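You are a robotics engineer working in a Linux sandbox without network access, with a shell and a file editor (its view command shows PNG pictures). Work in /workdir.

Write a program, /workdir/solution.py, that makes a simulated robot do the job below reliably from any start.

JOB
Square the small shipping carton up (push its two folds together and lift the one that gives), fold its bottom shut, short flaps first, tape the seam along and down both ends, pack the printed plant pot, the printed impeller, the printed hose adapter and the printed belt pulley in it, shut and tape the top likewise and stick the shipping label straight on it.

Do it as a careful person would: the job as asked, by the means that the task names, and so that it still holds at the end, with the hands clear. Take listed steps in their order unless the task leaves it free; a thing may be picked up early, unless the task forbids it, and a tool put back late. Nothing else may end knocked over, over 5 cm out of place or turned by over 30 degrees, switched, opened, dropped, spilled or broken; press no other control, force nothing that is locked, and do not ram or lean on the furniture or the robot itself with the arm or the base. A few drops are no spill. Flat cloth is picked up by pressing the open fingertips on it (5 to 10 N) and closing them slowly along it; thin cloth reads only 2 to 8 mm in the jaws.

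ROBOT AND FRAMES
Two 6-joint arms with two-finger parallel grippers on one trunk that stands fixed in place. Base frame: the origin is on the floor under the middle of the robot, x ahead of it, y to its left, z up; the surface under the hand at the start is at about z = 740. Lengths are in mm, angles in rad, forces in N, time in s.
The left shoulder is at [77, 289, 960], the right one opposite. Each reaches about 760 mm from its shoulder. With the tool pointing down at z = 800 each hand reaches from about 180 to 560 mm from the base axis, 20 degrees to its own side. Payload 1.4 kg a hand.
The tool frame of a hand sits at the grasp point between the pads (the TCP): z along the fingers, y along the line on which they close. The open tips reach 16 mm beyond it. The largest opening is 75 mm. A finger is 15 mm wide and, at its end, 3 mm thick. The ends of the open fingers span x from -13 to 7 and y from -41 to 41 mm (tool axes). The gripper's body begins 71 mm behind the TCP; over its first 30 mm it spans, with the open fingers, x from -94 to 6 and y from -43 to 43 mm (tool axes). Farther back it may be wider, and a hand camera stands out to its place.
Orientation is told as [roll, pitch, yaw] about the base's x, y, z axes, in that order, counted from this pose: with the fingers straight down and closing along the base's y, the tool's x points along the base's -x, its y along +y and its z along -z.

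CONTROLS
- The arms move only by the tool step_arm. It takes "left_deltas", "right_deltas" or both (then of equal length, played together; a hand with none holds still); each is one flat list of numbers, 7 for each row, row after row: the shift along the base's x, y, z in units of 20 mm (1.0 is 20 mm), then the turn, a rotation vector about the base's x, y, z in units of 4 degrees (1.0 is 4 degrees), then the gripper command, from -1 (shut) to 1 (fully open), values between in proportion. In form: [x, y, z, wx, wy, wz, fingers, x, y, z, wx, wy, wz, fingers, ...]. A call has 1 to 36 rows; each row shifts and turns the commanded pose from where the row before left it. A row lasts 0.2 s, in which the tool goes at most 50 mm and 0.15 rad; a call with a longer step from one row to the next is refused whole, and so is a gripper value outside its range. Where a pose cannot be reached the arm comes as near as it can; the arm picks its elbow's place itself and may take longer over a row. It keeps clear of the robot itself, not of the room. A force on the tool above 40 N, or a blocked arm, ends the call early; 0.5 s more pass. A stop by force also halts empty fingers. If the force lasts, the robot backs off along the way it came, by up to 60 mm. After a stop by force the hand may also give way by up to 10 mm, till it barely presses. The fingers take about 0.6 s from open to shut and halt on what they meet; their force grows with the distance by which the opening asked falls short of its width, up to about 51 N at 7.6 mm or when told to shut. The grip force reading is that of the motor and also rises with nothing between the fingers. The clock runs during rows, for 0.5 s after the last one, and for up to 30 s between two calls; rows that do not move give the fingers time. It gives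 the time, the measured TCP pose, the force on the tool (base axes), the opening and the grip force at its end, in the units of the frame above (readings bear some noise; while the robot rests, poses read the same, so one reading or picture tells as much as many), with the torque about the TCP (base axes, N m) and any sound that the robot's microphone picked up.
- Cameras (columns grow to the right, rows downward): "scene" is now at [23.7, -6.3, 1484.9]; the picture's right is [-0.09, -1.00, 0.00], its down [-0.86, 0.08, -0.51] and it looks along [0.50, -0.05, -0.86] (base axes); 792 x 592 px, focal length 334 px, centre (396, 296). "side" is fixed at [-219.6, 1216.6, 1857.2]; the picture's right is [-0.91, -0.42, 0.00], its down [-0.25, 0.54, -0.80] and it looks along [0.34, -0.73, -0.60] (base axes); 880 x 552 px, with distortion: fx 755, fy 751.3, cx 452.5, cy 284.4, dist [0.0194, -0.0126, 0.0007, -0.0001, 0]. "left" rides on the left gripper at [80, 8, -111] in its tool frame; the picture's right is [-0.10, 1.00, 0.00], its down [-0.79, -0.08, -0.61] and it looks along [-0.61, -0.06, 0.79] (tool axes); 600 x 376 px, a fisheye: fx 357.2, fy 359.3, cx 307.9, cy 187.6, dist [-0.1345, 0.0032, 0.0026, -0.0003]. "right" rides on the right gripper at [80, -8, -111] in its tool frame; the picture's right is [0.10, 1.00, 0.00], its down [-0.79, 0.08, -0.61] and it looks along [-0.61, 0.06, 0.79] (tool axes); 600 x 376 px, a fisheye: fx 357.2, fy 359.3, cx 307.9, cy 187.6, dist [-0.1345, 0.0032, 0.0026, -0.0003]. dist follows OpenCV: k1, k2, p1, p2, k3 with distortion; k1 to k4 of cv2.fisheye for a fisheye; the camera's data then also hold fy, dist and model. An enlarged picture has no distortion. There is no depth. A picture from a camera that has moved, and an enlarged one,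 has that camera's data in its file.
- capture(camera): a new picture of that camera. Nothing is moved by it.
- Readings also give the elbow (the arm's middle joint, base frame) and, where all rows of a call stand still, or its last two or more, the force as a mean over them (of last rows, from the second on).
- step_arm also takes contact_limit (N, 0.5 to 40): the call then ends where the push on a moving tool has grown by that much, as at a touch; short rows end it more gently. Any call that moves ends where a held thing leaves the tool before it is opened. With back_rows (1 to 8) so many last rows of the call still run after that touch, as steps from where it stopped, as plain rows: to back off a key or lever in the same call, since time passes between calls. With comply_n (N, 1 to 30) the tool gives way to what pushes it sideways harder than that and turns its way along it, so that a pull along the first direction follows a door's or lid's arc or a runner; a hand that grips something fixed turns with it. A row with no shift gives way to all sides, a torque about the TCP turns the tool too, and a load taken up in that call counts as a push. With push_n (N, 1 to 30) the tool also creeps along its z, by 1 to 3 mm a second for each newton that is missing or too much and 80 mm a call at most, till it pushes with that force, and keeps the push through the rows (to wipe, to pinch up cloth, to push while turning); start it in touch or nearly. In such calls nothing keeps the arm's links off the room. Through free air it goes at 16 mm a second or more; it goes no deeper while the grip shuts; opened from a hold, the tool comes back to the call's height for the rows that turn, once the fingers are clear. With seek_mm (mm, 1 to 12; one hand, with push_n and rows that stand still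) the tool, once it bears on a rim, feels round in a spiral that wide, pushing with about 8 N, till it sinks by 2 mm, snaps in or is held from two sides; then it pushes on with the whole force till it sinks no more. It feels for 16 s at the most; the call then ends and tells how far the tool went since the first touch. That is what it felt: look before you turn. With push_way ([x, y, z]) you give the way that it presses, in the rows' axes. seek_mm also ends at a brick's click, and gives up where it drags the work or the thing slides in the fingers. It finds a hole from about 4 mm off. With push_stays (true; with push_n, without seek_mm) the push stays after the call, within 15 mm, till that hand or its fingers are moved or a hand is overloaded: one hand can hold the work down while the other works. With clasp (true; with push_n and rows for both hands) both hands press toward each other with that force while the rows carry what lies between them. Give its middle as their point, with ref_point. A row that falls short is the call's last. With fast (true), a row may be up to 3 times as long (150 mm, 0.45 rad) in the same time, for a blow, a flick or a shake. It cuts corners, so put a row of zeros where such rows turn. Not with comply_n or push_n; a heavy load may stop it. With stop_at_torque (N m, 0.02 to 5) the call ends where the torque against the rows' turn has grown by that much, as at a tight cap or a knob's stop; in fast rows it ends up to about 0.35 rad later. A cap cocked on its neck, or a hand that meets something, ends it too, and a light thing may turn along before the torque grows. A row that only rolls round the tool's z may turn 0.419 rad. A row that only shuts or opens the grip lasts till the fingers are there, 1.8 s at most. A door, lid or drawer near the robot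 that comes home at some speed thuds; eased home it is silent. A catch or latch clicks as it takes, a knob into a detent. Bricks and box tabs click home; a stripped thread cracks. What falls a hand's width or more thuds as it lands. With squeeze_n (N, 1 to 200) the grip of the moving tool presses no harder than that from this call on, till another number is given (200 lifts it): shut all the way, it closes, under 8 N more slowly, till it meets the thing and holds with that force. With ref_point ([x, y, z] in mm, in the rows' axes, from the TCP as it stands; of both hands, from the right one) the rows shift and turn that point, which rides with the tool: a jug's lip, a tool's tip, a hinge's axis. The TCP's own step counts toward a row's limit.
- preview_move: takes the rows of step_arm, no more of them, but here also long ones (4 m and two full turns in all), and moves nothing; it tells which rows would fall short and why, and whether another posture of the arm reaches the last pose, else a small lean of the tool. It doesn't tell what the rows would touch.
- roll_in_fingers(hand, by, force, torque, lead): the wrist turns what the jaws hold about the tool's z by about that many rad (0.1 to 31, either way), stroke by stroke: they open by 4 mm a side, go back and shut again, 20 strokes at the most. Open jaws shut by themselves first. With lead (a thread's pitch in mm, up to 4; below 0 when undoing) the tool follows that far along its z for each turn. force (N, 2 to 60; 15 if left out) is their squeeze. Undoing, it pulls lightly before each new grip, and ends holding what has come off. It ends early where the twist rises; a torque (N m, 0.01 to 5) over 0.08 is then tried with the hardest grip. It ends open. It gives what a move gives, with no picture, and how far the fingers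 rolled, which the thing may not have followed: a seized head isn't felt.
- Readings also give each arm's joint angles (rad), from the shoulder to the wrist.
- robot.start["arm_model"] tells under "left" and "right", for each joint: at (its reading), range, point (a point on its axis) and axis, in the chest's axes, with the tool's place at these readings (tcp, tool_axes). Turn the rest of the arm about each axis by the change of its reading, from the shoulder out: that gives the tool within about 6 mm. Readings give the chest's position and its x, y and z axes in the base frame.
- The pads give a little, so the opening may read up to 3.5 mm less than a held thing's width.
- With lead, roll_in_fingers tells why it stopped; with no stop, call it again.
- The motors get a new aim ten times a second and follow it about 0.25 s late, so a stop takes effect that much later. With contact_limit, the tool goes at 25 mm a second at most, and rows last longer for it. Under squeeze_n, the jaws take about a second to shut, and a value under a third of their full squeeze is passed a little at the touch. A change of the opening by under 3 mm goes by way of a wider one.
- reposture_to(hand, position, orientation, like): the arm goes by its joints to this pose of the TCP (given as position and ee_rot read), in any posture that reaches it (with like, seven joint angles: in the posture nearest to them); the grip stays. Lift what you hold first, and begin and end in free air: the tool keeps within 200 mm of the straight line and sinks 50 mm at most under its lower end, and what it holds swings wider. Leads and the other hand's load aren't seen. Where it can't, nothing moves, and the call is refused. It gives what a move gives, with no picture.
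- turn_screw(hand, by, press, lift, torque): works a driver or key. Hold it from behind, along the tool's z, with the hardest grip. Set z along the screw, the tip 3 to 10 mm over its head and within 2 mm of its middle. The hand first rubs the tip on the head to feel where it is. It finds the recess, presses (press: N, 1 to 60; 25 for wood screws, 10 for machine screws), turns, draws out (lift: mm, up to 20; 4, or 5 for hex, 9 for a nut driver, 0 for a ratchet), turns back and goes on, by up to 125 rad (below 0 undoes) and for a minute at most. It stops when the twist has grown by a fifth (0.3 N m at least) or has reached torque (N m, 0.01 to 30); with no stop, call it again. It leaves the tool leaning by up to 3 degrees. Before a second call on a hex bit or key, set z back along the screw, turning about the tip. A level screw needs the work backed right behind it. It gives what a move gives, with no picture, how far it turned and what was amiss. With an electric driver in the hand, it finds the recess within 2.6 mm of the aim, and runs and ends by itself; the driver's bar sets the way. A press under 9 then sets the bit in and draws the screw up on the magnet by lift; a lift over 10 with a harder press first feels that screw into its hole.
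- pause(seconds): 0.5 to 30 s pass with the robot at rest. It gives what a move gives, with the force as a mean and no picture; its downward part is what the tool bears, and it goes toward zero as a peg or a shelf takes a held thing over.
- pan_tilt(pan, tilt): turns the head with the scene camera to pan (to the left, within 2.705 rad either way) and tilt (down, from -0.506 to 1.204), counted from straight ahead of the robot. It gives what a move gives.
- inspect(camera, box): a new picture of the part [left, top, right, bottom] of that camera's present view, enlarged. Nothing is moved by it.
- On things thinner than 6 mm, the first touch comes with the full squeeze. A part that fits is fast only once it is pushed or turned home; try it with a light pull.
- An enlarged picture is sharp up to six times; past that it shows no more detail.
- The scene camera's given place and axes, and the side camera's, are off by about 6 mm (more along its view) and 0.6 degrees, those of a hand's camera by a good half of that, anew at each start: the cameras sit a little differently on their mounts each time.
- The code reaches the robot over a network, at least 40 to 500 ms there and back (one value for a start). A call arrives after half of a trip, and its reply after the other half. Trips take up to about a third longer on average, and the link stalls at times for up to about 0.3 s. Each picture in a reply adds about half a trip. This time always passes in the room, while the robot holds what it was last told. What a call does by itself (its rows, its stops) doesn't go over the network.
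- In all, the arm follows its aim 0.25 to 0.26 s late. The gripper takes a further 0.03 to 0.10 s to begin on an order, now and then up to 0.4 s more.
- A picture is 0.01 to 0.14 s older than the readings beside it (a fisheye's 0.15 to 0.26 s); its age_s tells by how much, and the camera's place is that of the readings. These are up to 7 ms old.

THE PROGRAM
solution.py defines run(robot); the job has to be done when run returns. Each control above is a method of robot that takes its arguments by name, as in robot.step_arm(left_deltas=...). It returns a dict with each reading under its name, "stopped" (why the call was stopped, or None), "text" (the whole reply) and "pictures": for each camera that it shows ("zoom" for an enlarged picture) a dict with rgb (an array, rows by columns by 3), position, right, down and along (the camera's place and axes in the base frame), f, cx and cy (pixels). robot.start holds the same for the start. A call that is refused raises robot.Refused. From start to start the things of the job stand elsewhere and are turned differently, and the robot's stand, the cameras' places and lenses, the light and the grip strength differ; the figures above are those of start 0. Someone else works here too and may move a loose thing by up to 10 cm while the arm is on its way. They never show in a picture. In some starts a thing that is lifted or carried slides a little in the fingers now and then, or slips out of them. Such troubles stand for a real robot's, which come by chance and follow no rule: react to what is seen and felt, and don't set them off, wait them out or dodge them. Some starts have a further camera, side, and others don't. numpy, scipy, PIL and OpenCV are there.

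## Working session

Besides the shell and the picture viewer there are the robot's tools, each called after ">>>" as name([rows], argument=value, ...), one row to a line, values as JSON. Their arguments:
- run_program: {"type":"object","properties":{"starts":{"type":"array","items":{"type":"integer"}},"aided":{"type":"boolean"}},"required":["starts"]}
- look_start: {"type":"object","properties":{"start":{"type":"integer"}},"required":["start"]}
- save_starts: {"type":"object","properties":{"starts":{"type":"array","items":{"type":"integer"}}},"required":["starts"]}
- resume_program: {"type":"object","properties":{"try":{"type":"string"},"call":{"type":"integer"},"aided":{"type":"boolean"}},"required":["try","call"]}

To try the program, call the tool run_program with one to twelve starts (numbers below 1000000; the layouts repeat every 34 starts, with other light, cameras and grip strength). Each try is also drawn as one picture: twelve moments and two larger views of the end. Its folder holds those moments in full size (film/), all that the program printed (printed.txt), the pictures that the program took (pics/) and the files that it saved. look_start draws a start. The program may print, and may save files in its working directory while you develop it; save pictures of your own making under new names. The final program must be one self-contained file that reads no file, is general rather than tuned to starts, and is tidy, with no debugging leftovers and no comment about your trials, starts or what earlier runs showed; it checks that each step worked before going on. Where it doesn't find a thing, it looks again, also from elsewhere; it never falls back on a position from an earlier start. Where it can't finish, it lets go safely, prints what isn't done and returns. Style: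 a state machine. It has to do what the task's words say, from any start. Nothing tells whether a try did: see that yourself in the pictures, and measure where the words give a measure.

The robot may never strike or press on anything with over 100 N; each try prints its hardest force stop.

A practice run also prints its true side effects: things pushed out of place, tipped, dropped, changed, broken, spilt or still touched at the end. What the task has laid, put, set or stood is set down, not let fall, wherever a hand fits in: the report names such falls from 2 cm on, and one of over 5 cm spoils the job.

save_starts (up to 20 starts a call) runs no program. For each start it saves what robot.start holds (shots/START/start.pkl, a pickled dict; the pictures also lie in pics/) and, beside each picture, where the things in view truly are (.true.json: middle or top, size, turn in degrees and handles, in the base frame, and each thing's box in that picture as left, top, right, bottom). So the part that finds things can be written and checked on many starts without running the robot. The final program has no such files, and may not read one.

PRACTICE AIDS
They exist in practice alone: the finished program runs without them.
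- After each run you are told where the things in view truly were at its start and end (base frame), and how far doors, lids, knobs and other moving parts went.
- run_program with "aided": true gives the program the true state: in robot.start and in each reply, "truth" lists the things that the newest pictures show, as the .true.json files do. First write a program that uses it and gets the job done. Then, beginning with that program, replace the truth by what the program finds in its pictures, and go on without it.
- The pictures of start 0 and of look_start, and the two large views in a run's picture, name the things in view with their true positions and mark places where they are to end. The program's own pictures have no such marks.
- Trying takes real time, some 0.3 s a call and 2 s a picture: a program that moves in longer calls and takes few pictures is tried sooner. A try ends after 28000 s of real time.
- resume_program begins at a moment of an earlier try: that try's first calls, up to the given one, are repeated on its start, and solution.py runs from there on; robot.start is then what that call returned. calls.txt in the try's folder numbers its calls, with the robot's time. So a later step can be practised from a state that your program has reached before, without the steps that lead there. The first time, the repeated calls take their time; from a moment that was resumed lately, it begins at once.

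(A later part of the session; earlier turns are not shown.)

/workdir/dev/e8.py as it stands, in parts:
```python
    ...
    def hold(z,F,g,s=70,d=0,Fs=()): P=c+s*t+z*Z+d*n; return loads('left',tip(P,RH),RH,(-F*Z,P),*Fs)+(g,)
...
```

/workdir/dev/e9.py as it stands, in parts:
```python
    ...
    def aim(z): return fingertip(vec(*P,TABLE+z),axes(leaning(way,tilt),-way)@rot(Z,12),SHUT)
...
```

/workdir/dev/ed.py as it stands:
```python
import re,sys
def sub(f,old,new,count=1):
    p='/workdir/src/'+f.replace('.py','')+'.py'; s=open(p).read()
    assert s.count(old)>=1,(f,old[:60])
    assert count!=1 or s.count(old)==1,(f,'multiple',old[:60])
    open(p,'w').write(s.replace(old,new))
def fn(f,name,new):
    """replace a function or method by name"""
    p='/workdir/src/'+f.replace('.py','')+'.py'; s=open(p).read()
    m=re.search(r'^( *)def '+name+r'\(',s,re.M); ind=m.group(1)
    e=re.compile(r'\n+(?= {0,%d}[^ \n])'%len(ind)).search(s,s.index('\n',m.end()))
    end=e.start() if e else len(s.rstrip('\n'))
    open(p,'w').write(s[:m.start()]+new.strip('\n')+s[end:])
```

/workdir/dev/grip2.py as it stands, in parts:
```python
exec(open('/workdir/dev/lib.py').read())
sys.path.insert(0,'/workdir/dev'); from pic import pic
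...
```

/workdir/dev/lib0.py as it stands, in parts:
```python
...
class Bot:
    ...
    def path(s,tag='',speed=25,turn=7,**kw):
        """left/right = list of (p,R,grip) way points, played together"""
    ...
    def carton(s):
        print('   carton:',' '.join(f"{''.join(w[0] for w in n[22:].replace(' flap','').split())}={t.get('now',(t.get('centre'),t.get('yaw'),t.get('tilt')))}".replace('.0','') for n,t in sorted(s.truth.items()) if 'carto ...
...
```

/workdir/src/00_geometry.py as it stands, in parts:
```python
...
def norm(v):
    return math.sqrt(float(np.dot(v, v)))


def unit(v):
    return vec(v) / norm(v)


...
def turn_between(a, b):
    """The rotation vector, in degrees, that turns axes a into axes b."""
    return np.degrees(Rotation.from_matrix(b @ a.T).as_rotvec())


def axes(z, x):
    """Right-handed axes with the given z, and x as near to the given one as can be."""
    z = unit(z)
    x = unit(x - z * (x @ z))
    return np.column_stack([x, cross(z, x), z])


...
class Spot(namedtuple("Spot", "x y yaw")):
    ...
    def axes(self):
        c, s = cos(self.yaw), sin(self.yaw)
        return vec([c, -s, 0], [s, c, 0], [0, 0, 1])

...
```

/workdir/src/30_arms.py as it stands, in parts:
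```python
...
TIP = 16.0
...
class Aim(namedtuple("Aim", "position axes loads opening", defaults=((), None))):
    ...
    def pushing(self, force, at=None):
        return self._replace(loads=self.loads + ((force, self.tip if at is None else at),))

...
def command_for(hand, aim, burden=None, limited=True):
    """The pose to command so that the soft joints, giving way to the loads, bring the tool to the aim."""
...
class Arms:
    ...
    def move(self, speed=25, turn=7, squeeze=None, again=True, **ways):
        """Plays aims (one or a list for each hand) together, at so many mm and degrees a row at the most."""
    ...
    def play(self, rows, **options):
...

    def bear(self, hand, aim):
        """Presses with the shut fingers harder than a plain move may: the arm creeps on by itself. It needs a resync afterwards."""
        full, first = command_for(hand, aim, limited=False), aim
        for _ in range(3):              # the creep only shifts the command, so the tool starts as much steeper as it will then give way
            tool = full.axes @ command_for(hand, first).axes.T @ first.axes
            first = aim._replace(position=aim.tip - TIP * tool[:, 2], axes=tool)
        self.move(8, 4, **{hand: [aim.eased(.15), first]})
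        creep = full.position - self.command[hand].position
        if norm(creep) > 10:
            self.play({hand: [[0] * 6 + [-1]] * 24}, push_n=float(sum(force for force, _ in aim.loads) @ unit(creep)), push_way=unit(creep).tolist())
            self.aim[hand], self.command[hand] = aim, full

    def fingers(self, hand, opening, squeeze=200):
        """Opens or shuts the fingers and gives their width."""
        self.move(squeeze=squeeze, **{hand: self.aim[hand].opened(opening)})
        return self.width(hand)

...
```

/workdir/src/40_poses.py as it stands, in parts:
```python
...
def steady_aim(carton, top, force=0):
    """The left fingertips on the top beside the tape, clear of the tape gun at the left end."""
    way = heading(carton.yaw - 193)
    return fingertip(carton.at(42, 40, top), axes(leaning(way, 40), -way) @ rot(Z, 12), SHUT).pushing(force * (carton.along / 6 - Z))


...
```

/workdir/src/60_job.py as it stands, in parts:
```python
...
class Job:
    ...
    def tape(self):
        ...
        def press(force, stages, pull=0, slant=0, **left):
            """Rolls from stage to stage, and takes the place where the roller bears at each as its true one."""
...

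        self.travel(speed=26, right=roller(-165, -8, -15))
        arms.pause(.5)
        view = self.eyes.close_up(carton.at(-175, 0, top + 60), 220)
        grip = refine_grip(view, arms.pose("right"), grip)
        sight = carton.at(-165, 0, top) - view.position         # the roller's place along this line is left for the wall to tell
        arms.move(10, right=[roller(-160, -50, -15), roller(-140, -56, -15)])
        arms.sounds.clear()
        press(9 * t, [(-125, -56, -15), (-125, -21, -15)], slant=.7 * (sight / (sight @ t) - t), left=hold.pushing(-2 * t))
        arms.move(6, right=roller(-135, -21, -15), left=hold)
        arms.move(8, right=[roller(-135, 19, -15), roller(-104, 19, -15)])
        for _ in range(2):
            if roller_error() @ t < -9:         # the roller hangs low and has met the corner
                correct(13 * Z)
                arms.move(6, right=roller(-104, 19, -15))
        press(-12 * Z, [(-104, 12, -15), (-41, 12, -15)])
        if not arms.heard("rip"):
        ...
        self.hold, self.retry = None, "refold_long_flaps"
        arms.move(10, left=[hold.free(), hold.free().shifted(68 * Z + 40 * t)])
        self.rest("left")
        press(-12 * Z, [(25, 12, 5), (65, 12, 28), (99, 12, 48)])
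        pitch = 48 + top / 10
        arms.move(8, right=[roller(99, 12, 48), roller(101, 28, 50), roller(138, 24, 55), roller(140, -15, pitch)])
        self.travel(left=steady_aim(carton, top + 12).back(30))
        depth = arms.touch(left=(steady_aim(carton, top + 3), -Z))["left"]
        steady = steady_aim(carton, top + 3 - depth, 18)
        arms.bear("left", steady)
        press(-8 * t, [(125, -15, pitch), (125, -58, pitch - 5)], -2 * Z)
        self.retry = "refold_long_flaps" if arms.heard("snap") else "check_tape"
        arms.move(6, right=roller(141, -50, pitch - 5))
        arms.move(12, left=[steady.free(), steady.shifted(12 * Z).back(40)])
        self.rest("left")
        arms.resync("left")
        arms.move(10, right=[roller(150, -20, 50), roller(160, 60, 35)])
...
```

```bash
cd /workdir && sed -n 2066,2084p runs/091_start0/solution.py; grep -n -A12 "def bear" runs/091_start0/solution.py; for d in runs/087_start* runs/091_start*; do echo $d; grep -A14 "tape:[0-9]* tou |l" $d/log.txt | grep -v "heard: rip\|^--\| tou " | sed 's/ w0.0//g;s/ w21..//g;s/ in [0-9].*//' | grep "pre \|bea \|##\|snap\|tap |l.*F.*$" | cut -c1-130 | head -10; done 2>/dev/null | head -150
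```

```text
        arms.move(10, left=[hold.free(), hold.free().shifted(68 * Z + 40 * t)])
        self.rest("left")
        press(-12 * Z, [(25, 12, 5), (65, 12, 28), (99, 12, 48)])
        pitch = 45 + top / 10
        arms.move(8, right=[roller(99, 12, 48), roller(101, 28, 50), roller(138, 24, 55), roller(140, -15, pitch)])
        self.travel(left=steady_aim(carton, top + 12).back(30))
        depth = arms.touch(left=(steady_aim(carton, top + 3), -Z))["left"]
        steady = steady_aim(carton, top + 3 - depth, 15)
        arms.move(8, left=steady_aim(carton, top + 3 - depth, 8))
        arms.move(8, left=steady, right=roller(133, -15, pitch))
        press(-8 * t, [(125, -15, pitch), (125, -58, pitch - 5)], -2 * Z, left=steady.pushing(4 * t))
        self.retry = "refold_long_flaps" if arms.heard("snap") else "check_tape"
        arms.move(6, right=roller(141, -50, pitch - 5), left=steady)
        arms.move(15, left=[steady.free(), steady.shifted(12 * Z).back(40)])
        self.rest("left")
        arms.move(10, right=[roller(150, -20, 50), roller(160, 60, 35)])
        self.lay_gun(self.plan.parking)
        self.rest("right")
        return self.retry
runs/087_start13
#239 542s tape:679 tap |l 475,-31,937 e0,3,-3 F-4,2,4
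#240 545s tape:680 tap |l 474,-31,934 e-1,3,-6 F4,-2,15 |r 287,134,1032 e3,3,4 F0,2,-4 w22.0
#241 547s tape:681 pre |l 474,-30,933 e-1,4,-6 F5,-4,14 |r 301,115,1024 e6,-22,5 F-3,6,-3 w22.0
#242 549s tape:681 pre |l 475,-30,933 e0,4,-6 F0,-1,14 |r 305,110,1027 e0,-5,2 F-8,11,-2 w22.0
#243 551s tape:681 pre |l 475,-30,933 e0,4,-6 F2,-4,13 |r 317,103,1006 e3,3,11 F-5,6,-1 w22.0
#244 555s tape:683 tap |l 476,-30,934 e1,4,-6 F6,-3,16 |r 307,111,1010 e6,1,7 F1,-5,-7 w22.0
#245 558s tape:684 tap |l 466,-10,978 e1,0,-5 F7,-4,1
   ! heard: snap
#512 1162s tape:679 tap |l 486,-31,862 e2,4,-3 F6,-4,6
#513 1164s tape:680 tap |l 484,-30,859 e-1,5,-6 F5,-4,13 |r 323,129,975 e-4,6,0 F-1,0,-6 w22.0
runs/087_start2
#174 358s tape:679 tap |l 439,-19,916 e0,3,-1 F-3,2,7
#175 360s tape:680 tap |l 437,-18,914 e-2,4,-3 F2,-1,14 |r 251,124,1022 e-1,-2,4 F-1,3,-5
#176 363s tape:681 pre |l 445,-24,921 e0,0,0 F0,0,0 |r 252,122,1009 e0,0,0 F0,1,-3
##  tape: the move ended early: stopped in row 9 (left hand): the arm was blocked (hand on something outside); the commanded pose 
   ! heard: snap
#239 511s tape:679 tap |l 443,-26,916 e4,0,-1 F4,-3,8
#240 513s tape:680 tap |l 441,-24,914 e2,1,-4 F-2,1,13 |r 241,123,1024 e-4,0,2 F0,3,-5
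#241 516s tape:681 pre |l 448,-33,921 e0,0,0 F0,0,-1 |r 246,118,1008 e0,0,0 F0,2,-4
##  tape: the move ended early: stopped in row 8 (left hand): the arm was blocked (hand on something outside); the commanded pose 
   ! heard: snap
runs/087_start22
#243 487s tape:679 tap |l 474,2,915 e3,3,-1 F6,-4,7
#244 489s tape:680 tap |l 471,1,913 e0,3,-4 F1,-1,13 |r 259,151,1022 e-1,2,1 F-1,6,-4
#245 492s tape:681 pre |l 479,-6,921 e0,0,0 F-1,1,-1 |r 263,143,999 e0,0,0 F-1,0,-2
##  tape: the move ended early: stopped in row 9 (left hand): the arm was blocked (hand on something outside); the commanded pose 
   ! heard: snap
#307 642s tape:679 tap |l 478,-6,915 e4,0,-2 F-4,2,4
#308 644s tape:680 tap |l 476,-6,913 e2,0,-4 F2,-1,15 |r 259,146,1026 e1,6,5 F-1,2,-4
#309 647s tape:681 pre |l 483,-11,920 e0,0,0 F0,0,-1 |r 263,137,1002 e0,0,0 F-1,3,-3
##  tape: the move ended early: stopped in row 9 (left hand): the arm was blocked (hand on something outside); the commanded pose 
   ! heard: snap
runs/087_start3
runs/087_start5
#226 473s tape:679 tap |l 481,6,925 e0,1,-2 F1,-1,8
#227 475s tape:680 tap |l 480,8,922 e-1,3,-5 F2,-1,14 |r 284,155,1024 e0,3,5 F0,2,-4
#228 478s tape:681 pre |l 487,2,931 e0,0,0 F0,1,0 |r 287,149,1001 e0,0,0 F-1,1,-3
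##  tape: the move ended early: stopped in row 9 (left hand): the arm was blocked (hand on something outside); the commanded pose 
   ! heard: snap
##  recover: the move ended early: a pose was out of reach
#294 642s tape:679 tap |l 483,1,925 e2,2,-3 F-3,3,5
#295 644s tape:680 tap |l 482,3,922 e2,4,-6 F-4,0,11 |r 282,150,1024 e0,6,6 F1,2,-5
#296 647s tape:681 pre |l 481,3,922 e1,4,-6 F7,-5,15 |r 292,136,1019 e1,-10,7 F-6,6,-3
#297 648s tape:681 pre |l 481,3,922 e1,4,-6 F4,-2,14 |r 293,136,1017 e-1,-3,4 F-6,6,-4
runs/087_start9
#234 471s tape:679 tap |l 453,-32,919 e3,-1,-1 F3,-2,8
#235 472s tape:680 tap |l 452,-29,916 e2,2,-4 F4,-3,14 |r 243,132,1031 e-1,1,2 F0,3,-5
#236 475s tape:681 pre |l 451,-29,916 e1,1,-5 F5,-4,14 |r 249,122,1029 e-2,-8,3 F-7,6,-3
#237 477s tape:681 pre |l 451,-29,915 e1,2,-5 F4,-2,13 |r 259,117,1008 e0,2,8 F-6,6,-4
#238 479s tape:683 tap |l 451,-29,916 e2,1,-4 F3,-1,15 |r 248,128,1011 e3,1,4 F0,-3,-5
#239 482s tape:684 tap |l 437,-11,958 e-1,-3,-6 F-1,2,-2
   ! heard: snap
runs/091_start0
runs/091_start10
#244 483s tape:689 tap |l 459,-46,925 e0,-2,-2 F4,-3,8
#245 485s tape:690 tap |l 458,-44,922 e-2,0,-5 F2,-1,15 |r 286,115,1002 e0,-2,5 F0,3,-5
#246 488s tape:691 pre |l 458,-43,922 e-2,1,-5 F0,-2,10 |r 296,97,998 e2,-21,8 F-5,0,-3
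#247 489s tape:691 pre |l 464,-42,923 e5,2,-4 F4,-4,10 |r 311,80,995 e4,-27,5 F-6,7,-8
##  tape: the roller did not bear on the carton
   ! heard: snap
runs/091_start11
#225 518s tape:689 tap |l 463,-28,925 e0,0,0 F0,0,8
##  tape: the move ended early: a pose was out of reach
##  recover: the move ended early: a pose was out of reach
runs/091_start14
runs/091_start15
runs/091_start16
runs/091_start17
runs/091_start2
#176 376s tape:689 tap |l 440,-33,916 e2,-1,-1 F2,-1,6
#177 378s tape:690 tap |l 438,-31,914 e0,1,-4 F2,-2,14 |r 257,125,1020 e0,1,3 F0,2,-4
#178 381s tape:691 pre |l 447,-38,921 e0,0,0 F-1,0,0 |r 260,121,1007 e0,0,0 F0,2,-2
##  tape: the move ended early: stopped in row 9 (left hand): the arm was blocked (hand on something outside); the commanded pose 
   ! heard: snap
#240 529s tape:689 tap |l 443,-34,916 e3,1,-2 F0,0,6
#241 530s tape:690 tap |l 441,-33,914 e1,2,-4 F-4,2,11 |r 255,117,1020 e-1,2,2 F0,2,-4
#242 534s tape:691 pre |l 450,-41,922 e0,0,0 F1,0,-1 |r 259,111,1007 e0,0,0 F0,1,-2
##  tape: the move ended early: stopped in row 10 (left hand): the arm was blocked (hand on something outside); the commanded pose
   ! heard: snap
runs/091_start22
runs/091_start3
runs/091_start4
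#225 428s tape:689 tap |l 442,-28,913 e4,-1,-2 F-2,1,6
#226 430s tape:690 tap |l 441,-26,911 e3,2,-4 F1,-1,14 |r 256,129,1015 e-4,1,3 F-1,3,-4
#227 433s tape:691 pre |l 447,-33,917 e0,0,0 F0,0,-1 |r 261,122,1000 e0,0,0 F0,1,-2
##  tape: the move ended early: stopped in row 10 (left hand): the arm was blocked (hand on something outside); the commanded pose
   ! heard: snap
#289 569s tape:689 tap |l 447,-34,913 e4,1,-1 F-2,0,6
#290 571s tape:690 tap |l 445,-33,911 e2,3,-4 F3,-3,15 |r 258,119,1015 e-2,5,1 F0,2,-4
#291 574s tape:691 pre |l 453,-42,918 e0,0,0 F-1,1,0 |r 264,111,1000 e0,0,0 F0,1,-2
##  tape: the move ended early: stopped in row 10 (left hand): the arm was blocked (hand on something outside); the commanded pose
   ! heard: snap
runs/091_start8
#195 425s tape:689 tap |l 451,-26,926 e2,0,-2 F-2,0,6
#196 427s tape:690 tap |l 449,-26,924 e0,0,-5 F-4,3,12 |r 264,137,1021 e0,1,2 F0,2,-4
#197 430s tape:691 pre |l 449,-25,924 e0,1,-5 F3,-3,12 |r 271,124,1017 e0,-12,4 F-7,11,-4
#198 431s tape:691 pre |l 451,-24,924 e2,2,-4 F3,-4,11 |r 273,122,1017 e-2,-6,3 F-7,13,-5
#199 433s tape:691 pre |l 452,-24,924 e3,2,-4 F4,-3,12 |r 283,115,994 e2,1,9 F-6,9,-3
#200 436s tape:693 tap |l 452,-24,924 e3,2,-5 F0,0,13 |r 274,124,997 e2,-2,4 F0,-4,-4
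#201 439s tape:694 tap |l 439,-3,967 e-1,-1,-5 F4,-3,1
   ! heard: snap
```

```bash
cd /workdir && cat > /tmp/e.py <<'EOF'
import sys; sys.path.insert(0,'/workdir/dev')
from ed import *
s=open('/workdir/src/30_arms.py').read()
a=s.index('    def bear(self'); b=s.index('    def fingers(self')
s=s[:a]+'''    def bear(self, hand, aim):
        """Presses with the shut fingers harder than a plain move may: the arm creeps on by itself. It needs a resync afterwards."""
        for eased in map(aim.eased, (1, .88, .76)):
            self.move(8, **{hand: eased})
            before, after = self.command[hand], command_for(hand, eased, limited=False)
            if norm(after.position - before.position) < 10:
                return
            way, self.command[hand] = unit(after.position - before.position), after
            with suppress(Trouble):
                self.play({hand: [[0, 0, 0, *turn_between(before.axes, after.axes) / 24 / 4, -1]] * 24},
                          push_n=float(sum(force for force, _ in eased.loads) @ way), push_way=way.tolist())
                return
        self.move(8, **{hand: aim.eased(.76)})

'''+s[b:]
open('/workdir/src/30_arms.py','w').write(s)
sub('40_poses','force * (carton.along / 6 - Z)','force * (carton.along / 9 - Z)')
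sub('60_job','steady_aim(carton, top + 3 - depth, 18)','steady_aim(carton, top + 3 - depth, 16)')
sub('60_job','press(9 * t, [(-125, -56, -15), (-125, -21, -15)], slant=.7 * (sight / (sight @ t) - t), left=hold.pushing(-2 * t))',
 'press(8.5 * t, [(-125, -56, -15), (-125, -21, -15)], slant=.5 * (sight / (sight @ t) - t), left=hold.pushing(-3.5 * t))')
EOF
python3 /tmp/e.py && ./mk spread_long_flaps
```

```text
09:24:25
```

>>> resume_program(try="098_start14", call=164, aided=true)

```text
start 14: the program ran to its end; ended at 517 s after 82 calls; force stops 0; side effects: none; picture: runs/104_start14/film.png
truly, at the start (base frame, mm): small shipping carton middle [505.0, 58.0, 742.0], turned -78.0 degrees; printed plant pot middle [425.0, 374.0, 764.0], turned 14.0 degrees; small shipping carton inside top [462.0, 49.0, 818.0], turned -78.0 degrees; printed impeller middle [378.0, 241.0, 753.0], turned -127.0 degrees; printed hose adapter middle [444.0, -263.0, 759.0], turned 175.0 degrees; printed belt pulley middle [408.0, -430.0, 751.0], turned 77.0 degrees; shipping label middle [545.0, 311.0, 815.0], turned -74.0 degrees; small shipping carton back bottom flap middle [449.0, -106.0, 751.0], turned to 0.0 degrees (shut 90.0, open 0.0); small shipping carton front bottom flap middle [418.0, 41.0, 742.0], turned to 0.0 degrees (shut 90.0, open 0.0); small shipping carton left bottom flap middle [415.0, 76.0, 748.0], turned to 0.0 degrees (shut 90.0, open 0.0); small shipping carton back wall middle [536.0, -88.0, 751.0], turned to 178.0 degrees (shut 90.0, open 0.0); small shipping carton left wall middle [498.0, 93.0, 748.0], turned to 2.0 degrees (shut 90.0, open 0.0); small shipping carton back top flap middle [623.0, -70.0, 751.0], turned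 to 0.0 degrees (shut 90.0, open 0.0); small shipping carton left top flap middle [581.0, 110.0, 748.0], turned to 0.0 degrees (shut 90.0, open 0.0); small shipping carton front top flap middle [592.0, 76.0, 742.0], turned to 0.0 degrees (shut 90.0, open 0.0); label feeder middle [570.0, 318.0, 777.0], turned -74.0 degrees
truly, at the end (base frame, mm): small shipping carton middle [536.0, -97.0, 866.0], turned -4.0 degrees; printed plant pot middle [425.0, 374.0, 764.0], turned 14.0 degrees; small shipping carton inside top [541.0, -20.0, 911.0], turned -4.0 degrees; printed impeller middle [389.0, 290.0, 753.0], turned -178.0 degrees; printed hose adapter middle [389.0, -322.0, 759.0], turned 121.0 degrees; printed belt pulley middle [408.0, -430.0, 751.0], turned 77.0 degrees; shipping label middle [545.0, 311.0, 815.0], turned -74.0 degrees; small shipping carton front bottom flap middle [538.0, -59.0, 916.0], turned to 91.1 degrees (shut 90.0, open 0.0); small shipping carton left bottom flap middle [467.0, -15.0, 905.0], turned to 102.4 degrees (shut 90.0, open 0.0); small shipping carton left wall middle [430.0, -12.0, 866.0], turned to 89.9 degrees (shut 90.0, open 0.0)
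truly, parts that move: small shipping carton back bottom flap turns from 90 (shut) to 0 (open) degrees: 0 at the start, 0 to 91.2 on the way, 91.1 at the end; small shipping carton front bottom flap turns from 90 (shut) to 0 (open) degrees: 0 at the start, 0 to 91.2 on the way, 91.1 at the end; small shipping carton left bottom flap turns from 90 (shut) to 0 (open) degrees: 0 at the start, 0 to 104 on the way, 102.4 at the end; small shipping carton back wall turns from 90 (shut) to 0 (open) degrees: 178 at the start, 90.1 to 178 on the way, 90.1 at the end; small shipping carton left wall turns from 90 (shut) to 0 (open) degrees: 2 at the start, 2 to 89.9 on the way, 89.9 at the end; small shipping carton back top flap turns from 90 (shut) to 0 (open) degrees: 0 at the start, -2.1 to 1.8 on the way, -0.8 at the end; small shipping carton left top flap turns from 90 (shut) to 0 (open) degrees: 0 at the start, 0 to 0.3 on the way, 0.3 at the end; small shipping carton front top flap turns from 90 (shut) to 0 (open) degrees: 0 at the start, 0 to 3.4 on the way, 0.7 at the end
```

```bash
cd /workdir && cat > lf <<'EOF'
#!/bin/bash
/workdir/lg "$@" | grep -v "tou |\|reach_rou\|resync\|lay_gun\|_gun\|heard: rip" | sed 's/ w0.0//g;s/ w21..//g;s/ w22.0//g;s/ in [0-9].*//'
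EOF
chmod +x lf; ./lf 104
```

```text
=== /workdir/runs/104_start14
resumed /workdir/runs/101_start14/snap_164_tape.pkl 0.0 tape
== tape call 164
   > fit_carton #165 478,-44,134 [] q0.95 | C 423,-98,866 y-46.0 t90
#182 363s tape:686 tra |r 662,-207,1090 e3,-2,9 F-8,2,-6
   > refine_grip #184 lean [0.  4.2 0. ] roller [-12.1  -2.3  -0. ]
#185 366s tape:691 tap |r 650,-197,1033 e3,-2,0 F5,-1,-4
#186 370s tape:693 pre |l 428,-2,917 e-1,3,-5 F-1,1,19 w59.7 |r 629,-174,1028 e-21,15,3 F6,-4,-1
#187 372s tape:693 pre |l 428,-2,917 e-1,3,-5 F-1,2,19 w59.7 |r 616,-171,1046 e-2,5,1 F12,-7,-8
#188 374s tape:693 pre |l 428,-2,917 e-2,3,-5 F-1,2,18 w59.7 |r 612,-170,1081 e1,1,-2 F5,-6,-8
#189 378s tape:694 tap |l 427,0,916 e-3,6,-6 F4,-3,18 w59.7 |r 617,-176,1091 e4,0,6 F-3,0,-4
#190 380s tape:695 tap |r 598,-154,1127 e4,-1,2 F5,0,-2
#191 385s tape:700 pre |r 595,-155,1113 e-3,-2,-4 F-4,0,5
#192 388s tape:700 pre |r 553,-113,1116 e3,-4,3 F0,-2,6
#193 392s tape:704 tap |l 401,21,987 e-1,-2,-3 F4,-3,2 w59.7
#194 395s tape:705 tra |l 395,299,1223 e1,-1,3 F0,-1,0 w59.7
#195 400s tape:706 pre |r 463,-17,1138 e11,2,14 F-1,-3,5
#196 401s tape:706 pre |r 460,-17,1138 e2,-1,0 F0,0,3
#197 406s tape:706 pre |r 380,66,1121 e3,-5,3 F0,-4,4
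#198 411s tape:706 pre |r 317,130,1080 e0,-9,-2 F1,-1,9
#199 417s tape:708 tap |r 257,195,1003 e1,3,6 F2,7,-4
#200 421s tape:709 tra |l 467,32,959 e0,1,3 F-7,3,-4
#203 426s tape:712 bea |l 478,16,915 e1,2,-3 F-5,4,4
   ! stopped in row 24 (left hand): the arm was blocked (hand on something outside); the commanded pose is now the measured one
#205 435s tape:712 bea |l 477,18,915 e0,5,-4 F3,-2,11
   ! stopped in row 24 (left hand): the arm was blocked (hand on something outside); the commanded pose is now the measured one
#207 444s tape:712 bea |l 478,20,915 e1,6,-4 F2,0,10
   ! stopped in row 24 (left hand): the arm was blocked (hand on something outside); the commanded pose is now the measured one
#209 452s tape:712 bea |l 478,19,915 e1,6,-4 F1,-4,9
   ! heard: snap
#210 455s tape:713 pre |r 270,165,912 e-14,-38,-73 F-3,2,-2
#211 457s tape:713 pre |r 289,143,905 e-12,-53,-75 F-2,3,-6
##  tape: the roller did not bear on the carton
== recover call 211
#213 462s draw_back:120 dra |l 476,31,955 e-6,6,-13 F-2,1,-2
#214 464s draw_back:120 dra |r 280,122,881 e-8,-8,-73 F0,1,-6
#215 468s let_go:101 tra |l 389,305,1212 e-5,5,-8 F1,-2,-1
#217 475s let_go:101 tra |r 388,-301,1159 e-6,-1,-61 F4,3,1
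#225 493s let_go:107 tra |l 394,301,1219 e0,1,-1 F0,0,-1 |r 393,-302,1219 e-1,-2,-1 F1,0,3 w55.8
== refold_long_flaps call 225
   > fit_carton #226 543,-22,176 [10.4] q0.98 | C 536,-97,866 y-4.0 t90
   > fit_carton #226 543,-22,176 [77.8] q0.98 | C 536,-97,866 y-4.0 t90
##  refold_long_flaps: the right hand cannot reach [ 573. -132.  997.]
== recover call 226
#228 497s let_go:101 tra |l 394,300,1219 e0,0,-1 F-1,1,-1
#230 499s let_go:101 tra |r 393,-301,1218 e-1,-1,-2 F1,0,-2 w55.8
#232 501s let_go:107 tra |l 394,300,1219 e0,0,-1 F0,0,1 |r 393,-300,1218 e0,0,-2 F-1,-1,-1 w55.8
== refold_long_flaps call 232
   > fit_carton #233 543,-22,176 [53.3] q0.98 | C 536,-97,866 y-4.0 t90
##  refold_long_flaps: the right hand cannot reach [ 573. -132.  997.]
== recover call 233
#235 505s let_go:101 tra |l 394,300,1219 e0,0,-1 F0,0,1
#237 507s let_go:101 tra |r 393,-300,1218 e0,0,-2 F0,-1,-1 w55.8
#239 509s let_go:107 tra |l 394,300,1219 e0,0,-1 F-1,1,-1 |r 393,-300,1218 e0,0,-2 F0,0,0 w55.8
== refold_long_flaps call 239
   > fit_carton #240 543,-22,176 [55.3] q0.98 | C 536,-97,866 y-4.0 t90
##  refold_long_flaps: the right hand cannot reach [ 573. -132.  997.]
== recover call 240
#242 513s let_go:101 tra |l 394,300,1219 e0,0,-1 F0,0,0
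#244 514s let_go:101 tra |r 393,-300,1218 e0,0,-2 F-1,1,0 w55.8
#246 516s let_go:107 tra |l 394,300,1219 e0,0,-1 F-1,1,1 |r 393,-300,1218 e0,0,-2 F-1,0,-2 w55.8
== refold_long_flaps call 246
== stopped
```

```bash
cd /workdir && cat dev/e9.py; cat runs/103_start*/printed.txt | cut -c1-220 | head -60; cat runs/102_start*/printed.txt | cut -c1-220 | head -50
```

```text
def run(robot):
    np.set_printoptions(precision=1,suppress=True,linewidth=170)
    arms=Arms(robot); out=open('log.txt','w')
    def rep(h,tag,text=False):
        c=arms.command[h]; p=arms.pose(h)
        print(tag,'t%.1f lead %.0f'%(arms.reading['time_s'],norm(c.position-p.position)),'err',arms.beyond(h,arms.aim[h]),'rot',turn_between(arms.aim[h].axes,p.axes),'F',np.round(arms.reading[h+'_wrist_force']),file=out,flush=True)
        if text: print('     ',' / '.join(l for l in arms.reading['text'].split('\n') if not l.startswith(('left_','right_','chest','head','time')))[:220],file=out,flush=True)
    arms.travel([],**{h:rest_aim(h).opened(SHUT) for h in HANDS})
    h='left'; P=(440,-30); tilt=40; way=heading(-57)
    def aim(z): return fingertip(vec(*P,TABLE+z),axes(leaning(way,tilt),-way)@rot(Z,12),SHUT)
    for F,k in ((18,6),(18,9),(18,100),(15,9),(21,9)):
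        try:
            arms.travel([],**{h:aim(50)}); arms.resync(h); z=20-arms.touch(**{h:(aim(20),-Z)})[h]
            print('==',F,k,file=out)
            a=aim(z).pushing(F*(heading(135)/k-Z))
            arms.bear(h,a); rep(h,'press')
            arms.pause(2); rep(h,'paused')
            arms.move(15,**{h:[aim(z),aim(z+40)]}); rep(h,'lifted')
        except Trouble as t:
            print('  !!',str(t)[:110],file=out,flush=True); rep(h,'after',True)
        with suppress(Trouble): arms.move(15,**{h:aim(80)}); arms.resync(h)
```

```bash
cd /workdir && cat runs/103_start*/log.txt | cut -c1-200; echo; cat runs/102_start*/log.txt | cut -c1-200; ls runs | sed -n '/^092/,$p' | tr '\n' ' '; grep -l "def bear" runs/09*/solution.py | tr '\n' ' '
```

```text
== 18 6
  !! the move ended early: stopped in row 24 (left hand): the arm was blocked (hand on something outside); the comm
after t19.9 lead 0 err [0. 0. 0.] rot [0. 0. 0.] F [ 1. -0.  2.]
      left joints allow a turn about the tool's z of: [1.571, -2.618] / stops so far: 1 / stopped in row 24 (left hand): the arm was blocked (hand on something outside); the commanded pose is now the 
== 18 9
press t35.0 lead 141 err [-6.2  5.2 -8.6] rot [4.5 5.1 0.8] F [ 2. -3. 15.]
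paused t37.6 lead 141 err [-6.3  5.1 -8.5] rot [4.5 5.1 0.7] F [ 3. -3. 15.]
lifted t41.1 lead 21 err [ 15.  -13.4   6.2] rot [0.3 0.2 0. ] F [-0.  1. -2.]
== 18 100
press t55.9 lead 127 err [-6.5  3.1 -7.5] rot [3.2 3.8 0.3] F [ 2. -2. 18.]
paused t58.5 lead 127 err [-5.9  3.6 -7.4] rot [3.2 3.8 0.4] F [ 2. -1. 16.]
lifted t61.8 lead 15 err [11.1 -9.2  4.6] rot [0.1 0.3 0.3] F [-0.  0. -3.]
== 15 9
press t76.5 lead 117 err [-6.8  5.1 -6.3] rot [2.1 2.3 0.5] F [ 2. -3. 14.]
paused t79.1 lead 117 err [-7.   5.1 -6.4] rot [2.1 2.4 0.5] F [ 2. -3. 14.]
lifted t82.2 lead 5 err [ 3.7 -3.   1.1] rot [0.2 0.4 0.2] F [-0. -1. -1.]
== 21 9
  !! the move ended early: stopped in row 24 (left hand): the arm was blocked (hand on something outside); the comm
after t97.7 lead 0 err [0. 0. 0.] rot [0. 0. 0.] F [ 1. -0.  1.]
      left joints allow a turn about the tool's z of: [1.571, -2.618] / stops so far: 2 / stopped in row 24 (left hand): the arm was blocked (hand on something outside); the commanded pose is now the 

== 18 now
pre t12.5 lead 65 err [ 3.3 -1.2 -2. ] rot [-0.  -0.7  0.1] F [ 4. -3.  4.]
lead [-67.2  49.7 -45.1] turn 18 of 29 push 11.2
  !! the move ended early: stopped in row 24 (left hand): the arm was blocked (hand on something outside); the comm
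after t18.4 lead 0 err [ 0. -0.  0.] rot [0. 0. 0.] F [-2.  0.  2.]
      left joints allow a turn about the tool's z of: [1.396, -2.618] / stops so far: 1 / stopped in row 24 (left hand): the arm was blocked (hand on something outside); the commanded pose is now the 
== 18 long
pre t27.0 lead 64 err [ 1.7 -2.1 -2.1] rot [-0.1 -0.6 -0. ] F [ 4. -1.  7.]
lead [-67.2  49.7 -45.1] turn 18 of 29 push 11.2
  !! the move ended early: stopped in row 36 (left hand): the arm was blocked (hand on something outside); the comm
after t35.4 lead 0 err [ 0. -0.  0.] rot [0. 0. 0.] F [0. 0. 0.]
      left joints allow a turn about the tool's z of: [1.396, -2.618] / stops so far: 2 / stopped in row 36 (left hand): the arm was blocked (hand on something outside); the commanded pose is now the 
== 18 noturn
pre t44.0 lead 63 err [ 1.3 -0.3 -1.9] rot [ 0.1 -0.2  0.1] F [ 3. -2.  6.]
lead [-67.2  49.6 -45.1] turn 18 of 29 push 11.2
press t49.4 lead 132 err [-19.3  16.2  -4.5] rot [-5.1 -8.1 -0.5] F [ 1. -1. 15.]
      left joints allow a turn about the tool's z of: [1.571, -2.618] / stops so far: 2
paused t52.1 lead 132 err [-19.2  16.1  -4.2] rot [-5.1 -8.1 -0.5] F [ 0. -1. 14.]
lifted t55.5 lead 13 err [13.2 -8.5  7.5] rot [-10.3 -13.6  -1. ] F [-1.  0. -7.]
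== 18 first
pre t63.9 lead 63 err [ 1.7 -0.9 -1.9] rot [-0.1 -0.6  0.2] F [ 5. -1.  4.]
lead [-67.2  49.6 -45.1] turn 18 of 29 push 11.2
  !! the move ended early: stopped in row 36 (left hand): the arm was blocked (hand on something outside); the comm
after t72.2 lead 0 err [0. 0. 0.] rot [0. 0. 0.] F [ 1. -1.  2.]
      left joints allow a turn about the tool's z of: [1.571, -2.618] / stops so far: 3 / stopped in row 36 (left hand): the arm was blocked (hand on something outside); the commanded pose is now the 
== 15 now
pre t80.6 lead 62 err [ 1.4 -0.5 -1.9] rot [-0.2 -0.6 -0. ] F [ 4. -4.  4.]
lead [-48.8  36.2 -35.7] turn 13 of 24 push 9.7
  !! the move ended early: stopped in row 24 (left hand): the arm was blocked (hand on something outside); the comm
after t86.5 lead 0 err [ 0. -0.  0.] rot [0. 0. 0.] F [-0.  0. -1.]
      left joints allow a turn about the tool's z of: [1.396, -2.618] / stops so far: 4 / stopped in row 24 (left hand): the arm was blocked (hand on something outside); the commanded pose is now the 
== 18 small
pre t94.9 lead 58 err [ 1.8 -1.6 -1.5] rot [-0.1 -0.6 -0. ] F [ 4. -2.  3.]
lead [-71.3  52.7 -48.9] turn 19 of 29 push 11.3
  !! the move ended early: stopped in row 36 (left hand): the arm was blocked (hand on something outside); the comm
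after t103.2 lead 0 err [ 0. -0.  0.] rot [0. 0. 0.] F [ 0. -0.  0.]
      left joints allow a turn about the tool's z of: [1.396, -2.618] / stops so far: 5 / stopped in row 36 (left hand): the arm was blocked (hand on something outside); the commanded pose is now the 
== 18 half
pre t112.9 lead 62 err [-0.  -1.8 -3.4] rot [ 0.2 -0.4 -0.1] F [-1.  1.  6.]
lead [-67.1  49.6 -45.1] turn 17 of 29 push 11.2
  !! the move ended early: stopped in row 24 (left hand): the arm was blocked (hand on something outside); the comm
after t118.8 lead 0 err [0. 0. 0.] rot [0. 0. 0.] F [ 1. -1.  0.]
      left joints allow a turn about the tool's z of: [1.396, -2.618] / stops so far: 6 / stopped in row 24 (left hand): the arm was blocked (hand on something outside); the commanded pose is now the 
092_start0 093_start0 094_start0 095_start0 096_start0 097_start14 098_start14 099_start14 100_start14 101_start14 102_start0 103_start0 104_start14 runs/097_start14/solution.py runs/098_start14/solution.py runs/099_start14/solution.py 
```

```bash
cd /workdir && cat > /tmp/e.py <<'EOF'
import sys; sys.path.insert(0,'/workdir/dev')
from ed import *
s=open('/workdir/src/30_arms.py').read()
a=s.index('    def bear(self'); b=s.index('    def fingers(self')
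s=s[:a]+'''    def bear(self, hand, aim):
        """Presses with the shut fingers harder than a plain move may: the arm creeps on by itself. It needs a resync afterwards."""
        full, first = command_for(hand, aim, limited=False), aim
        for _ in range(3):              # the creep only shifts the command, so the tool starts as much steeper as it will then give way
            tool = full.axes @ command_for(hand, first).axes.T @ first.axes
            first = aim._replace(position=aim.tip - TIP * tool[:, 2], axes=tool)
        self.move(8, 4, **{hand: [aim.eased(.15), first]})
        creep = full.position - self.command[hand].position
        if norm(creep) > 10:
            self.play({hand: [[0] * 6 + [-1]] * 24}, push_n=float(sum(force for force, _ in aim.loads) @ unit(creep)), push_way=unit(creep).tolist())
            self.aim[hand], self.command[hand] = aim, full

'''+s[b:]
open('/workdir/src/30_arms.py','w').write(s)
EOF
python3 /tmp/e.py; cat dev/lib.py; cat src/50_plan.py
```

```text
import sys,glob,json,time,os,pickle
exec(compile(''.join(open(f).read() for f in sorted(glob.glob('/workdir/src/*.py'))),'src','exec'))
np.set_printoptions(precision=1,suppress=True,linewidth=170,legacy='1.25') if np.__version__>='2' else np.set_printoptions(precision=1,suppress=True,linewidth=170)
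def load(f):
    f=f[:-4] if f.endswith('.png') else f
    p={k:(np.array(v) if isinstance(v,list) else v) for k,v in json.load(open(f+'.json')).items()}
    p['rgb']=cv2.imread(f+'.png')[...,::-1]; return p
def draw(v,bodies,im=None):
    im=np.clip(v.rgb[...,::-1]*1.3,0,255).astype(np.uint8).copy() if im is None else im
    for b in bodies: cv2.polylines(im,[cv2.convexHull((v.pixels(b)*16).astype(np.int32))],True,(255,255,0),1,cv2.LINE_AA,4)
    return im
# ---------------------------------------------------------------- where to work

class Sweep:
    """The room that some poses take up, with the carton's or the gun's own, and how near they come to the arms' limits."""

    def __init__(self, poses, *clouds):
        self.reach, spheres = 999, []
        for hand, aim, *burden in poses:
            q, spare = joints(hand, aim)
            self.reach = min(self.reach, spare)
            spheres.append(arm_spheres(hand, q, aim.opening or SHUT, *burden))
        self.spheres = np.vstack(spheres + list(clouds))

    def cost(self, obstacles, room=22, trunk_room=14):
        return shortfall(self.reach, 35) + shortfall(clearance(self.spheres, TRUNK), trunk_room) + shortfall(clearance(self.spheres, obstacles), room)


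def shortfall(value, wanted):
    return max(0, wanted - value) ** 2


def cheapest(cost, candidates):
    costs = [cost(candidate) for candidate in candidates]
    return candidates[int(np.argmin(costs))], min(costs)


def squaring_sweep(flat):
    poses = [("left", pin_aim(flat, -140, 0))] + [("right", fold_aim(flat, angle)) for angle in (30, 90, 135)]
    poses += [("right", fold_aim(flat, 0, 163)), ("right", hold_aim(flat, 5))] + [(hand, clasp_aim(hand, flat, STAND_UP, 0, 0, 20)) for hand in HANDS]
    leaning_wall = [cloud(flat, (END + rise, -TUBE, rise), (END + rise, TUBE, rise)) for rise in (25, 50, 75, 105)]
    return Sweep(poses, cloud(flat, FLAT_LOW, FLAT_HIGH), *leaning_wall)


def square_on_sweep(carton):
    poses = [("left", pinch_aim(carton, top, opening=50).back(back)) for top in (UPRIGHT, UPSIDE_DOWN) for back in (0, 60)]
    for hand in HANDS:
        poses += [(hand, clasp_aim(hand, carton, quarter, share, lift, gap)) for quarter in (STAND_UP, LAY_DOWN, SET_UPRIGHT)
                  for share, lift, gap in ((0, 0, 22), (.4, 25, 0), (1, 25, 0), (1, 0, 22)) if share > .5 or quarter != STAND_UP]
        poses += [(hand, short_flap_aim(hand, carton, UPSIDE_DOWN, angle)) for angle in (0, 160)]
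        poses += [(hand, brace_aim(hand, carton, UPRIGHT, 25))]
    poses += [(part.hand, slot_aim(part, carton, SLOTS[part].entry, 0, height)) for part in (ADAPTER, POT) for height in (75, 200)]
    return Sweep(poses, cloud(carton, (-END, -TUBE, 0), (END, TUBE, 2 * FLANK)))


def taping_sweep(carton):
    poses = [(hand, slide_aim(hand, carton, UPSIDE_DOWN + 30)) for hand in HANDS]
    for top in (UPRIGHT, UPSIDE_DOWN):
        poses += [("left", pinch_aim(carton, top, 66)), ("left", straddle_aim(carton, top, 90, 80)), ("left", steady_aim(carton, top))]
        poses += [("right", roller_aim(carton, REVERSED_GRIP, along, top + up, pitch), gun_burden(REVERSED_GRIP))
                  for along, up, pitch in ((-145, -56, -15), (-135, 20, -15), (98, 7, 15), (124, -50, 52), (150, 40, 40))]
    return Sweep(poses, cloud(carton, (-END, -FLANK, 0), (END, FLANK, UPSIDE_DOWN)))


def gun_sweep(gun, grips):
    poses = [("right", gun_grip_aim(gun, grip, lift, 56)) for grip in grips for lift in (0, 70)]
    return Sweep(poses, gun.put(GUN_SPHERES + vec(0, 0, GUN_HALF, 0)))


def best_gun_grip(spots, obstacles):
    """The plain grip that suits the gun at all of some spots."""
    return PLAIN_GRIPS[cheapest(lambda tilt: tilt + sum(gun_sweep(spot, [PLAIN_GRIPS[tilt]]).cost(obstacles) for spot in spots), list(PLAIN_GRIPS))[0]]


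def part_sweep(hand, part, spot, way, tilt):
    aim = part_aim(part, spot, way, tilt, opening=WIDE)
    return Sweep([(hand, aim), (hand, aim.shifted(70 * Z))])


def best_grasp(hand, part, spot, tilts, obstacles):
    """The way and tilt for picking up a part, and what they cost."""
    natural = azimuth(outward(hand, spot.origin))

    def cost(choice):
        return part_sweep(hand, part, spot, heading(natural + choice[0]), choice[1]).cost(obstacles, 16, 30) + (choice[0] / 20) ** 2 + choice[1] / 5

    (turn, tilt), least = cheapest(cost, [(turn, tilt) for turn in range(-105, 106, 15) for tilt in tilts])
    return heading(natural + turn), tilt, least


def best_label_grip(label, obstacles):
    """The angle to the label's length and the tilt at which the left hand takes it best."""
    def cost(choice):
        grip = label_aim(label, LABEL_HEIGHT, *choice, opening=36)
        poses = [("left", aim) for aim in (grip, grip.back(40), grip.shifted(70 * label.along + 60 * Z))]
        return Sweep(poses).cost(obstacles, 10, 30) + (choice[0] / 3) ** 2 + (choice[1] / 2) ** 2

    return cheapest(cost, [(skew, tilt) for skew in range(-50, 51, 5) for tilt in (10, 20, 30, 40, 50)])[0]


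class Plan:
    """Spots for squaring the carton, for two-handed work, for taping, and for laying the gun down in between."""

    def __init__(self, scene):
        self.scene = scene
        self.fixed = scene.fixed_boxes()
        self.parts = [part_box(part, spot) for part, spot in scene.parts.items()]
        self.parked = []
        self.grips = (best_gun_grip([scene.gun], self.fixed), REVERSED_GRIP)
        self.square_on = self.station(square_on_sweep, SQUARE_ON, Spot(425, 0, 0), FLANK + 15)
        self.taping = self.station(taping_sweep, ASLANT, Spot(450, -80, 0), 130)
        turned = [cloud(self.square_on.towards(self.taping, share), (-END, -FLANK, 0), (END, FLANK, 10)) for share in (.3, .6)]
        later = [square_on_sweep(self.square_on).spheres, taping_sweep(self.taping).spheres, *turned]
        for _ in range(2):              # these two spots vie for the room on the right
            self.squaring = self.station(squaring_sweep, SQUARE_ON, scene.carton, 135)
            if self.squaring_cost(scene.carton) < self.squaring_cost(self.squaring) + 60:
                self.squaring = scene.carton
            dragged = [cloud(scene.carton.towards(self.squaring, share), FLAT_LOW, FLAT_HIGH) for share in np.linspace(0, 1, 6)]
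            self.work = np.vstack([squaring_sweep(self.squaring).spheres, *dragged, *later])
            self.parking = self.parking_spot()
            self.parked = gun_boxes(self.parking)
        self.busy = np.vstack([self.work, gun_sweep(self.parking, self.grips).spheres, gun_sweep(scene.gun, self.grips[:1]).spheres])

    def inland(self, point):
        """How far a point lies behind the table's front edge."""
        return (point - self.scene.bench.origin) @ self.scene.bench.along

    def in_the_way(self, spheres, room=14):
        return sum(120 for box in self.parts if clearance(spheres, [box]) < room)

    def station_cost(self, sweep_of, spot, inland):
        sweep = sweep_of(spot)
        return sweep.cost(self.fixed) + shortfall(clearance(sweep.spheres, self.parked), 22) + self.in_the_way(sweep.spheres) \
            + 3 * shortfall(self.inland(spot.origin), inland)

    def squaring_cost(self, flat):
        return self.station_cost(squaring_sweep, flat, 135) + shortfall(8, abs(wrap(flat.yaw - SQUARE_ON)))

    def station(self, sweep_of, yaw, liked, inland):
        def cost(spot):
            return self.station_cost(sweep_of, spot, inland) + (spot.off(liked)[0] / 12) ** 2

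        best = cheapest(cost, [Spot(x, y, yaw) for x in range(390, 520, 30) for y in range(-180, 121, 40)])[0]
        return cheapest(cost, [Spot(best.x + x, best.y + y, yaw) for x in range(-20, 21, 8) for y in (-20, 0, 20)])[0]

    def parking_cost(self, gun):
        if min(self.inland(gun.at(along)) for along in (-130, 130)) < 25 or clearance(gun.put(GUN_SPHERES + vec(0, 0, GUN_HALF, 0)), self.fixed) < 5:
            return 1e6
        sweep = gun_sweep(gun, self.grips)
        carton = Box(self.taping, (-END, -FLANK, 0), (END, FLANK, UPSIDE_DOWN))
        room = clearance(self.work, gun_boxes(gun))
        return sweep.cost(self.fixed + [carton]) + self.in_the_way(sweep.spheres, 28) + shortfall(room, 22) + 2000 * (room < 3)

    def parking_spot(self):
        spots = [Spot(x, y, yaw) for x in range(260, 621, 45) for y in range(-540, -259, 45) for yaw in (*range(-130, -50, 15), *range(45, 125, 15))]
        best = cheapest(self.parking_cost, spots)[0]
        return cheapest(self.parking_cost, [Spot(best.x + x, best.y + y, best.yaw + yaw) for x in range(-24, 25, 12)
                                            for y in range(-24, 25, 12) for yaw in (-7, 0, 7)])[0]

    def part_cost(self, part, spot):
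        """How badly a part at a spot hinders the work, or is out of reach when its turn comes."""
        others = [part_box(other, at) for other, at in self.scene.parts.items() if other != part]
        carton = Box(self.square_on, (-END - 35, -FLANK, 0), (END + 35, FLANK, UPSIDE_DOWN))
        grasp = best_grasp(part.hand, part, spot, (SLOTS[part].tilt,), self.fixed + others + self.parked + [carton])[2]
        return grasp + 4 * shortfall(clearance(self.busy, [part_box(part, spot)]), 16)

    def better_spot(self, part):
        """The hand that should move a part before the work begins, and to which spot; that is None where it can stay."""
        spot, bench = self.scene.parts[part], self.scene.bench
        present = self.part_cost(part, spot)
        if present < 200:
            return part.hand, None
        now = self.scene.boxes(without=part)
        grasps = {hand: best_grasp(hand, part, spot, TILTS, now) for hand in HANDS}
        hand = min(HANDS, key=lambda side: grasps[side][2] + 400 * (side != part.hand))
        spots = [Spot(*bench.at(ahead, right)[:2], 0) for ahead in range(42, 400, 28) for right in range(20, 960, 28)]
        spots = [s for s in spots if clearance(np.r_[s.at(0, 0, 20), 27][None], now) > 14
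                 and all(190 < norm(level(s.origin - (60, 300 * SIDE[side], 0))) < (560 if side == part.hand else 645) for side in (hand, part.hand))]
        spots = sorted(spots, key=lambda s: 4 * shortfall(clearance(self.busy, [part_box(part, s)]), 25) + s.off(spot)[0] / 10)[:36]
        if not spots:
            return hand, None
        best, cost = cheapest(lambda s: self.part_cost(part, s) + best_grasp(hand, part, s, grasps[hand][1:2], now)[2] + s.off(spot)[0] / 10, spots)
        return hand, best if cost < present - 40 else None


class Scene:
    """Where the things are, as last seen or left."""

    def __init__(self):
        self.bench = self.board = self.feeder = self.gun = self.carton = None
        self.carton_size = (FLAT_LOW, FLAT_HIGH)
        self.parts = {}

    def fixed_boxes(self, without=None):
        boxes = room_boxes(self.bench) if self.bench else []
        boxes += [board_box(self.board)] if self.board else []
        return boxes + (feeder_boxes(self.feeder) if self.feeder and without != "feeder" else [])

    def boxes(self, without=None):
        boxes = self.fixed_boxes(without) + [part_box(part, spot) for part, spot in self.parts.items() if part != without]
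        boxes += gun_boxes(self.gun) if self.gun and without != "gun" else []
        return boxes + ([Box(self.carton, *self.carton_size)] if self.carton and without != "carton" else [])
```

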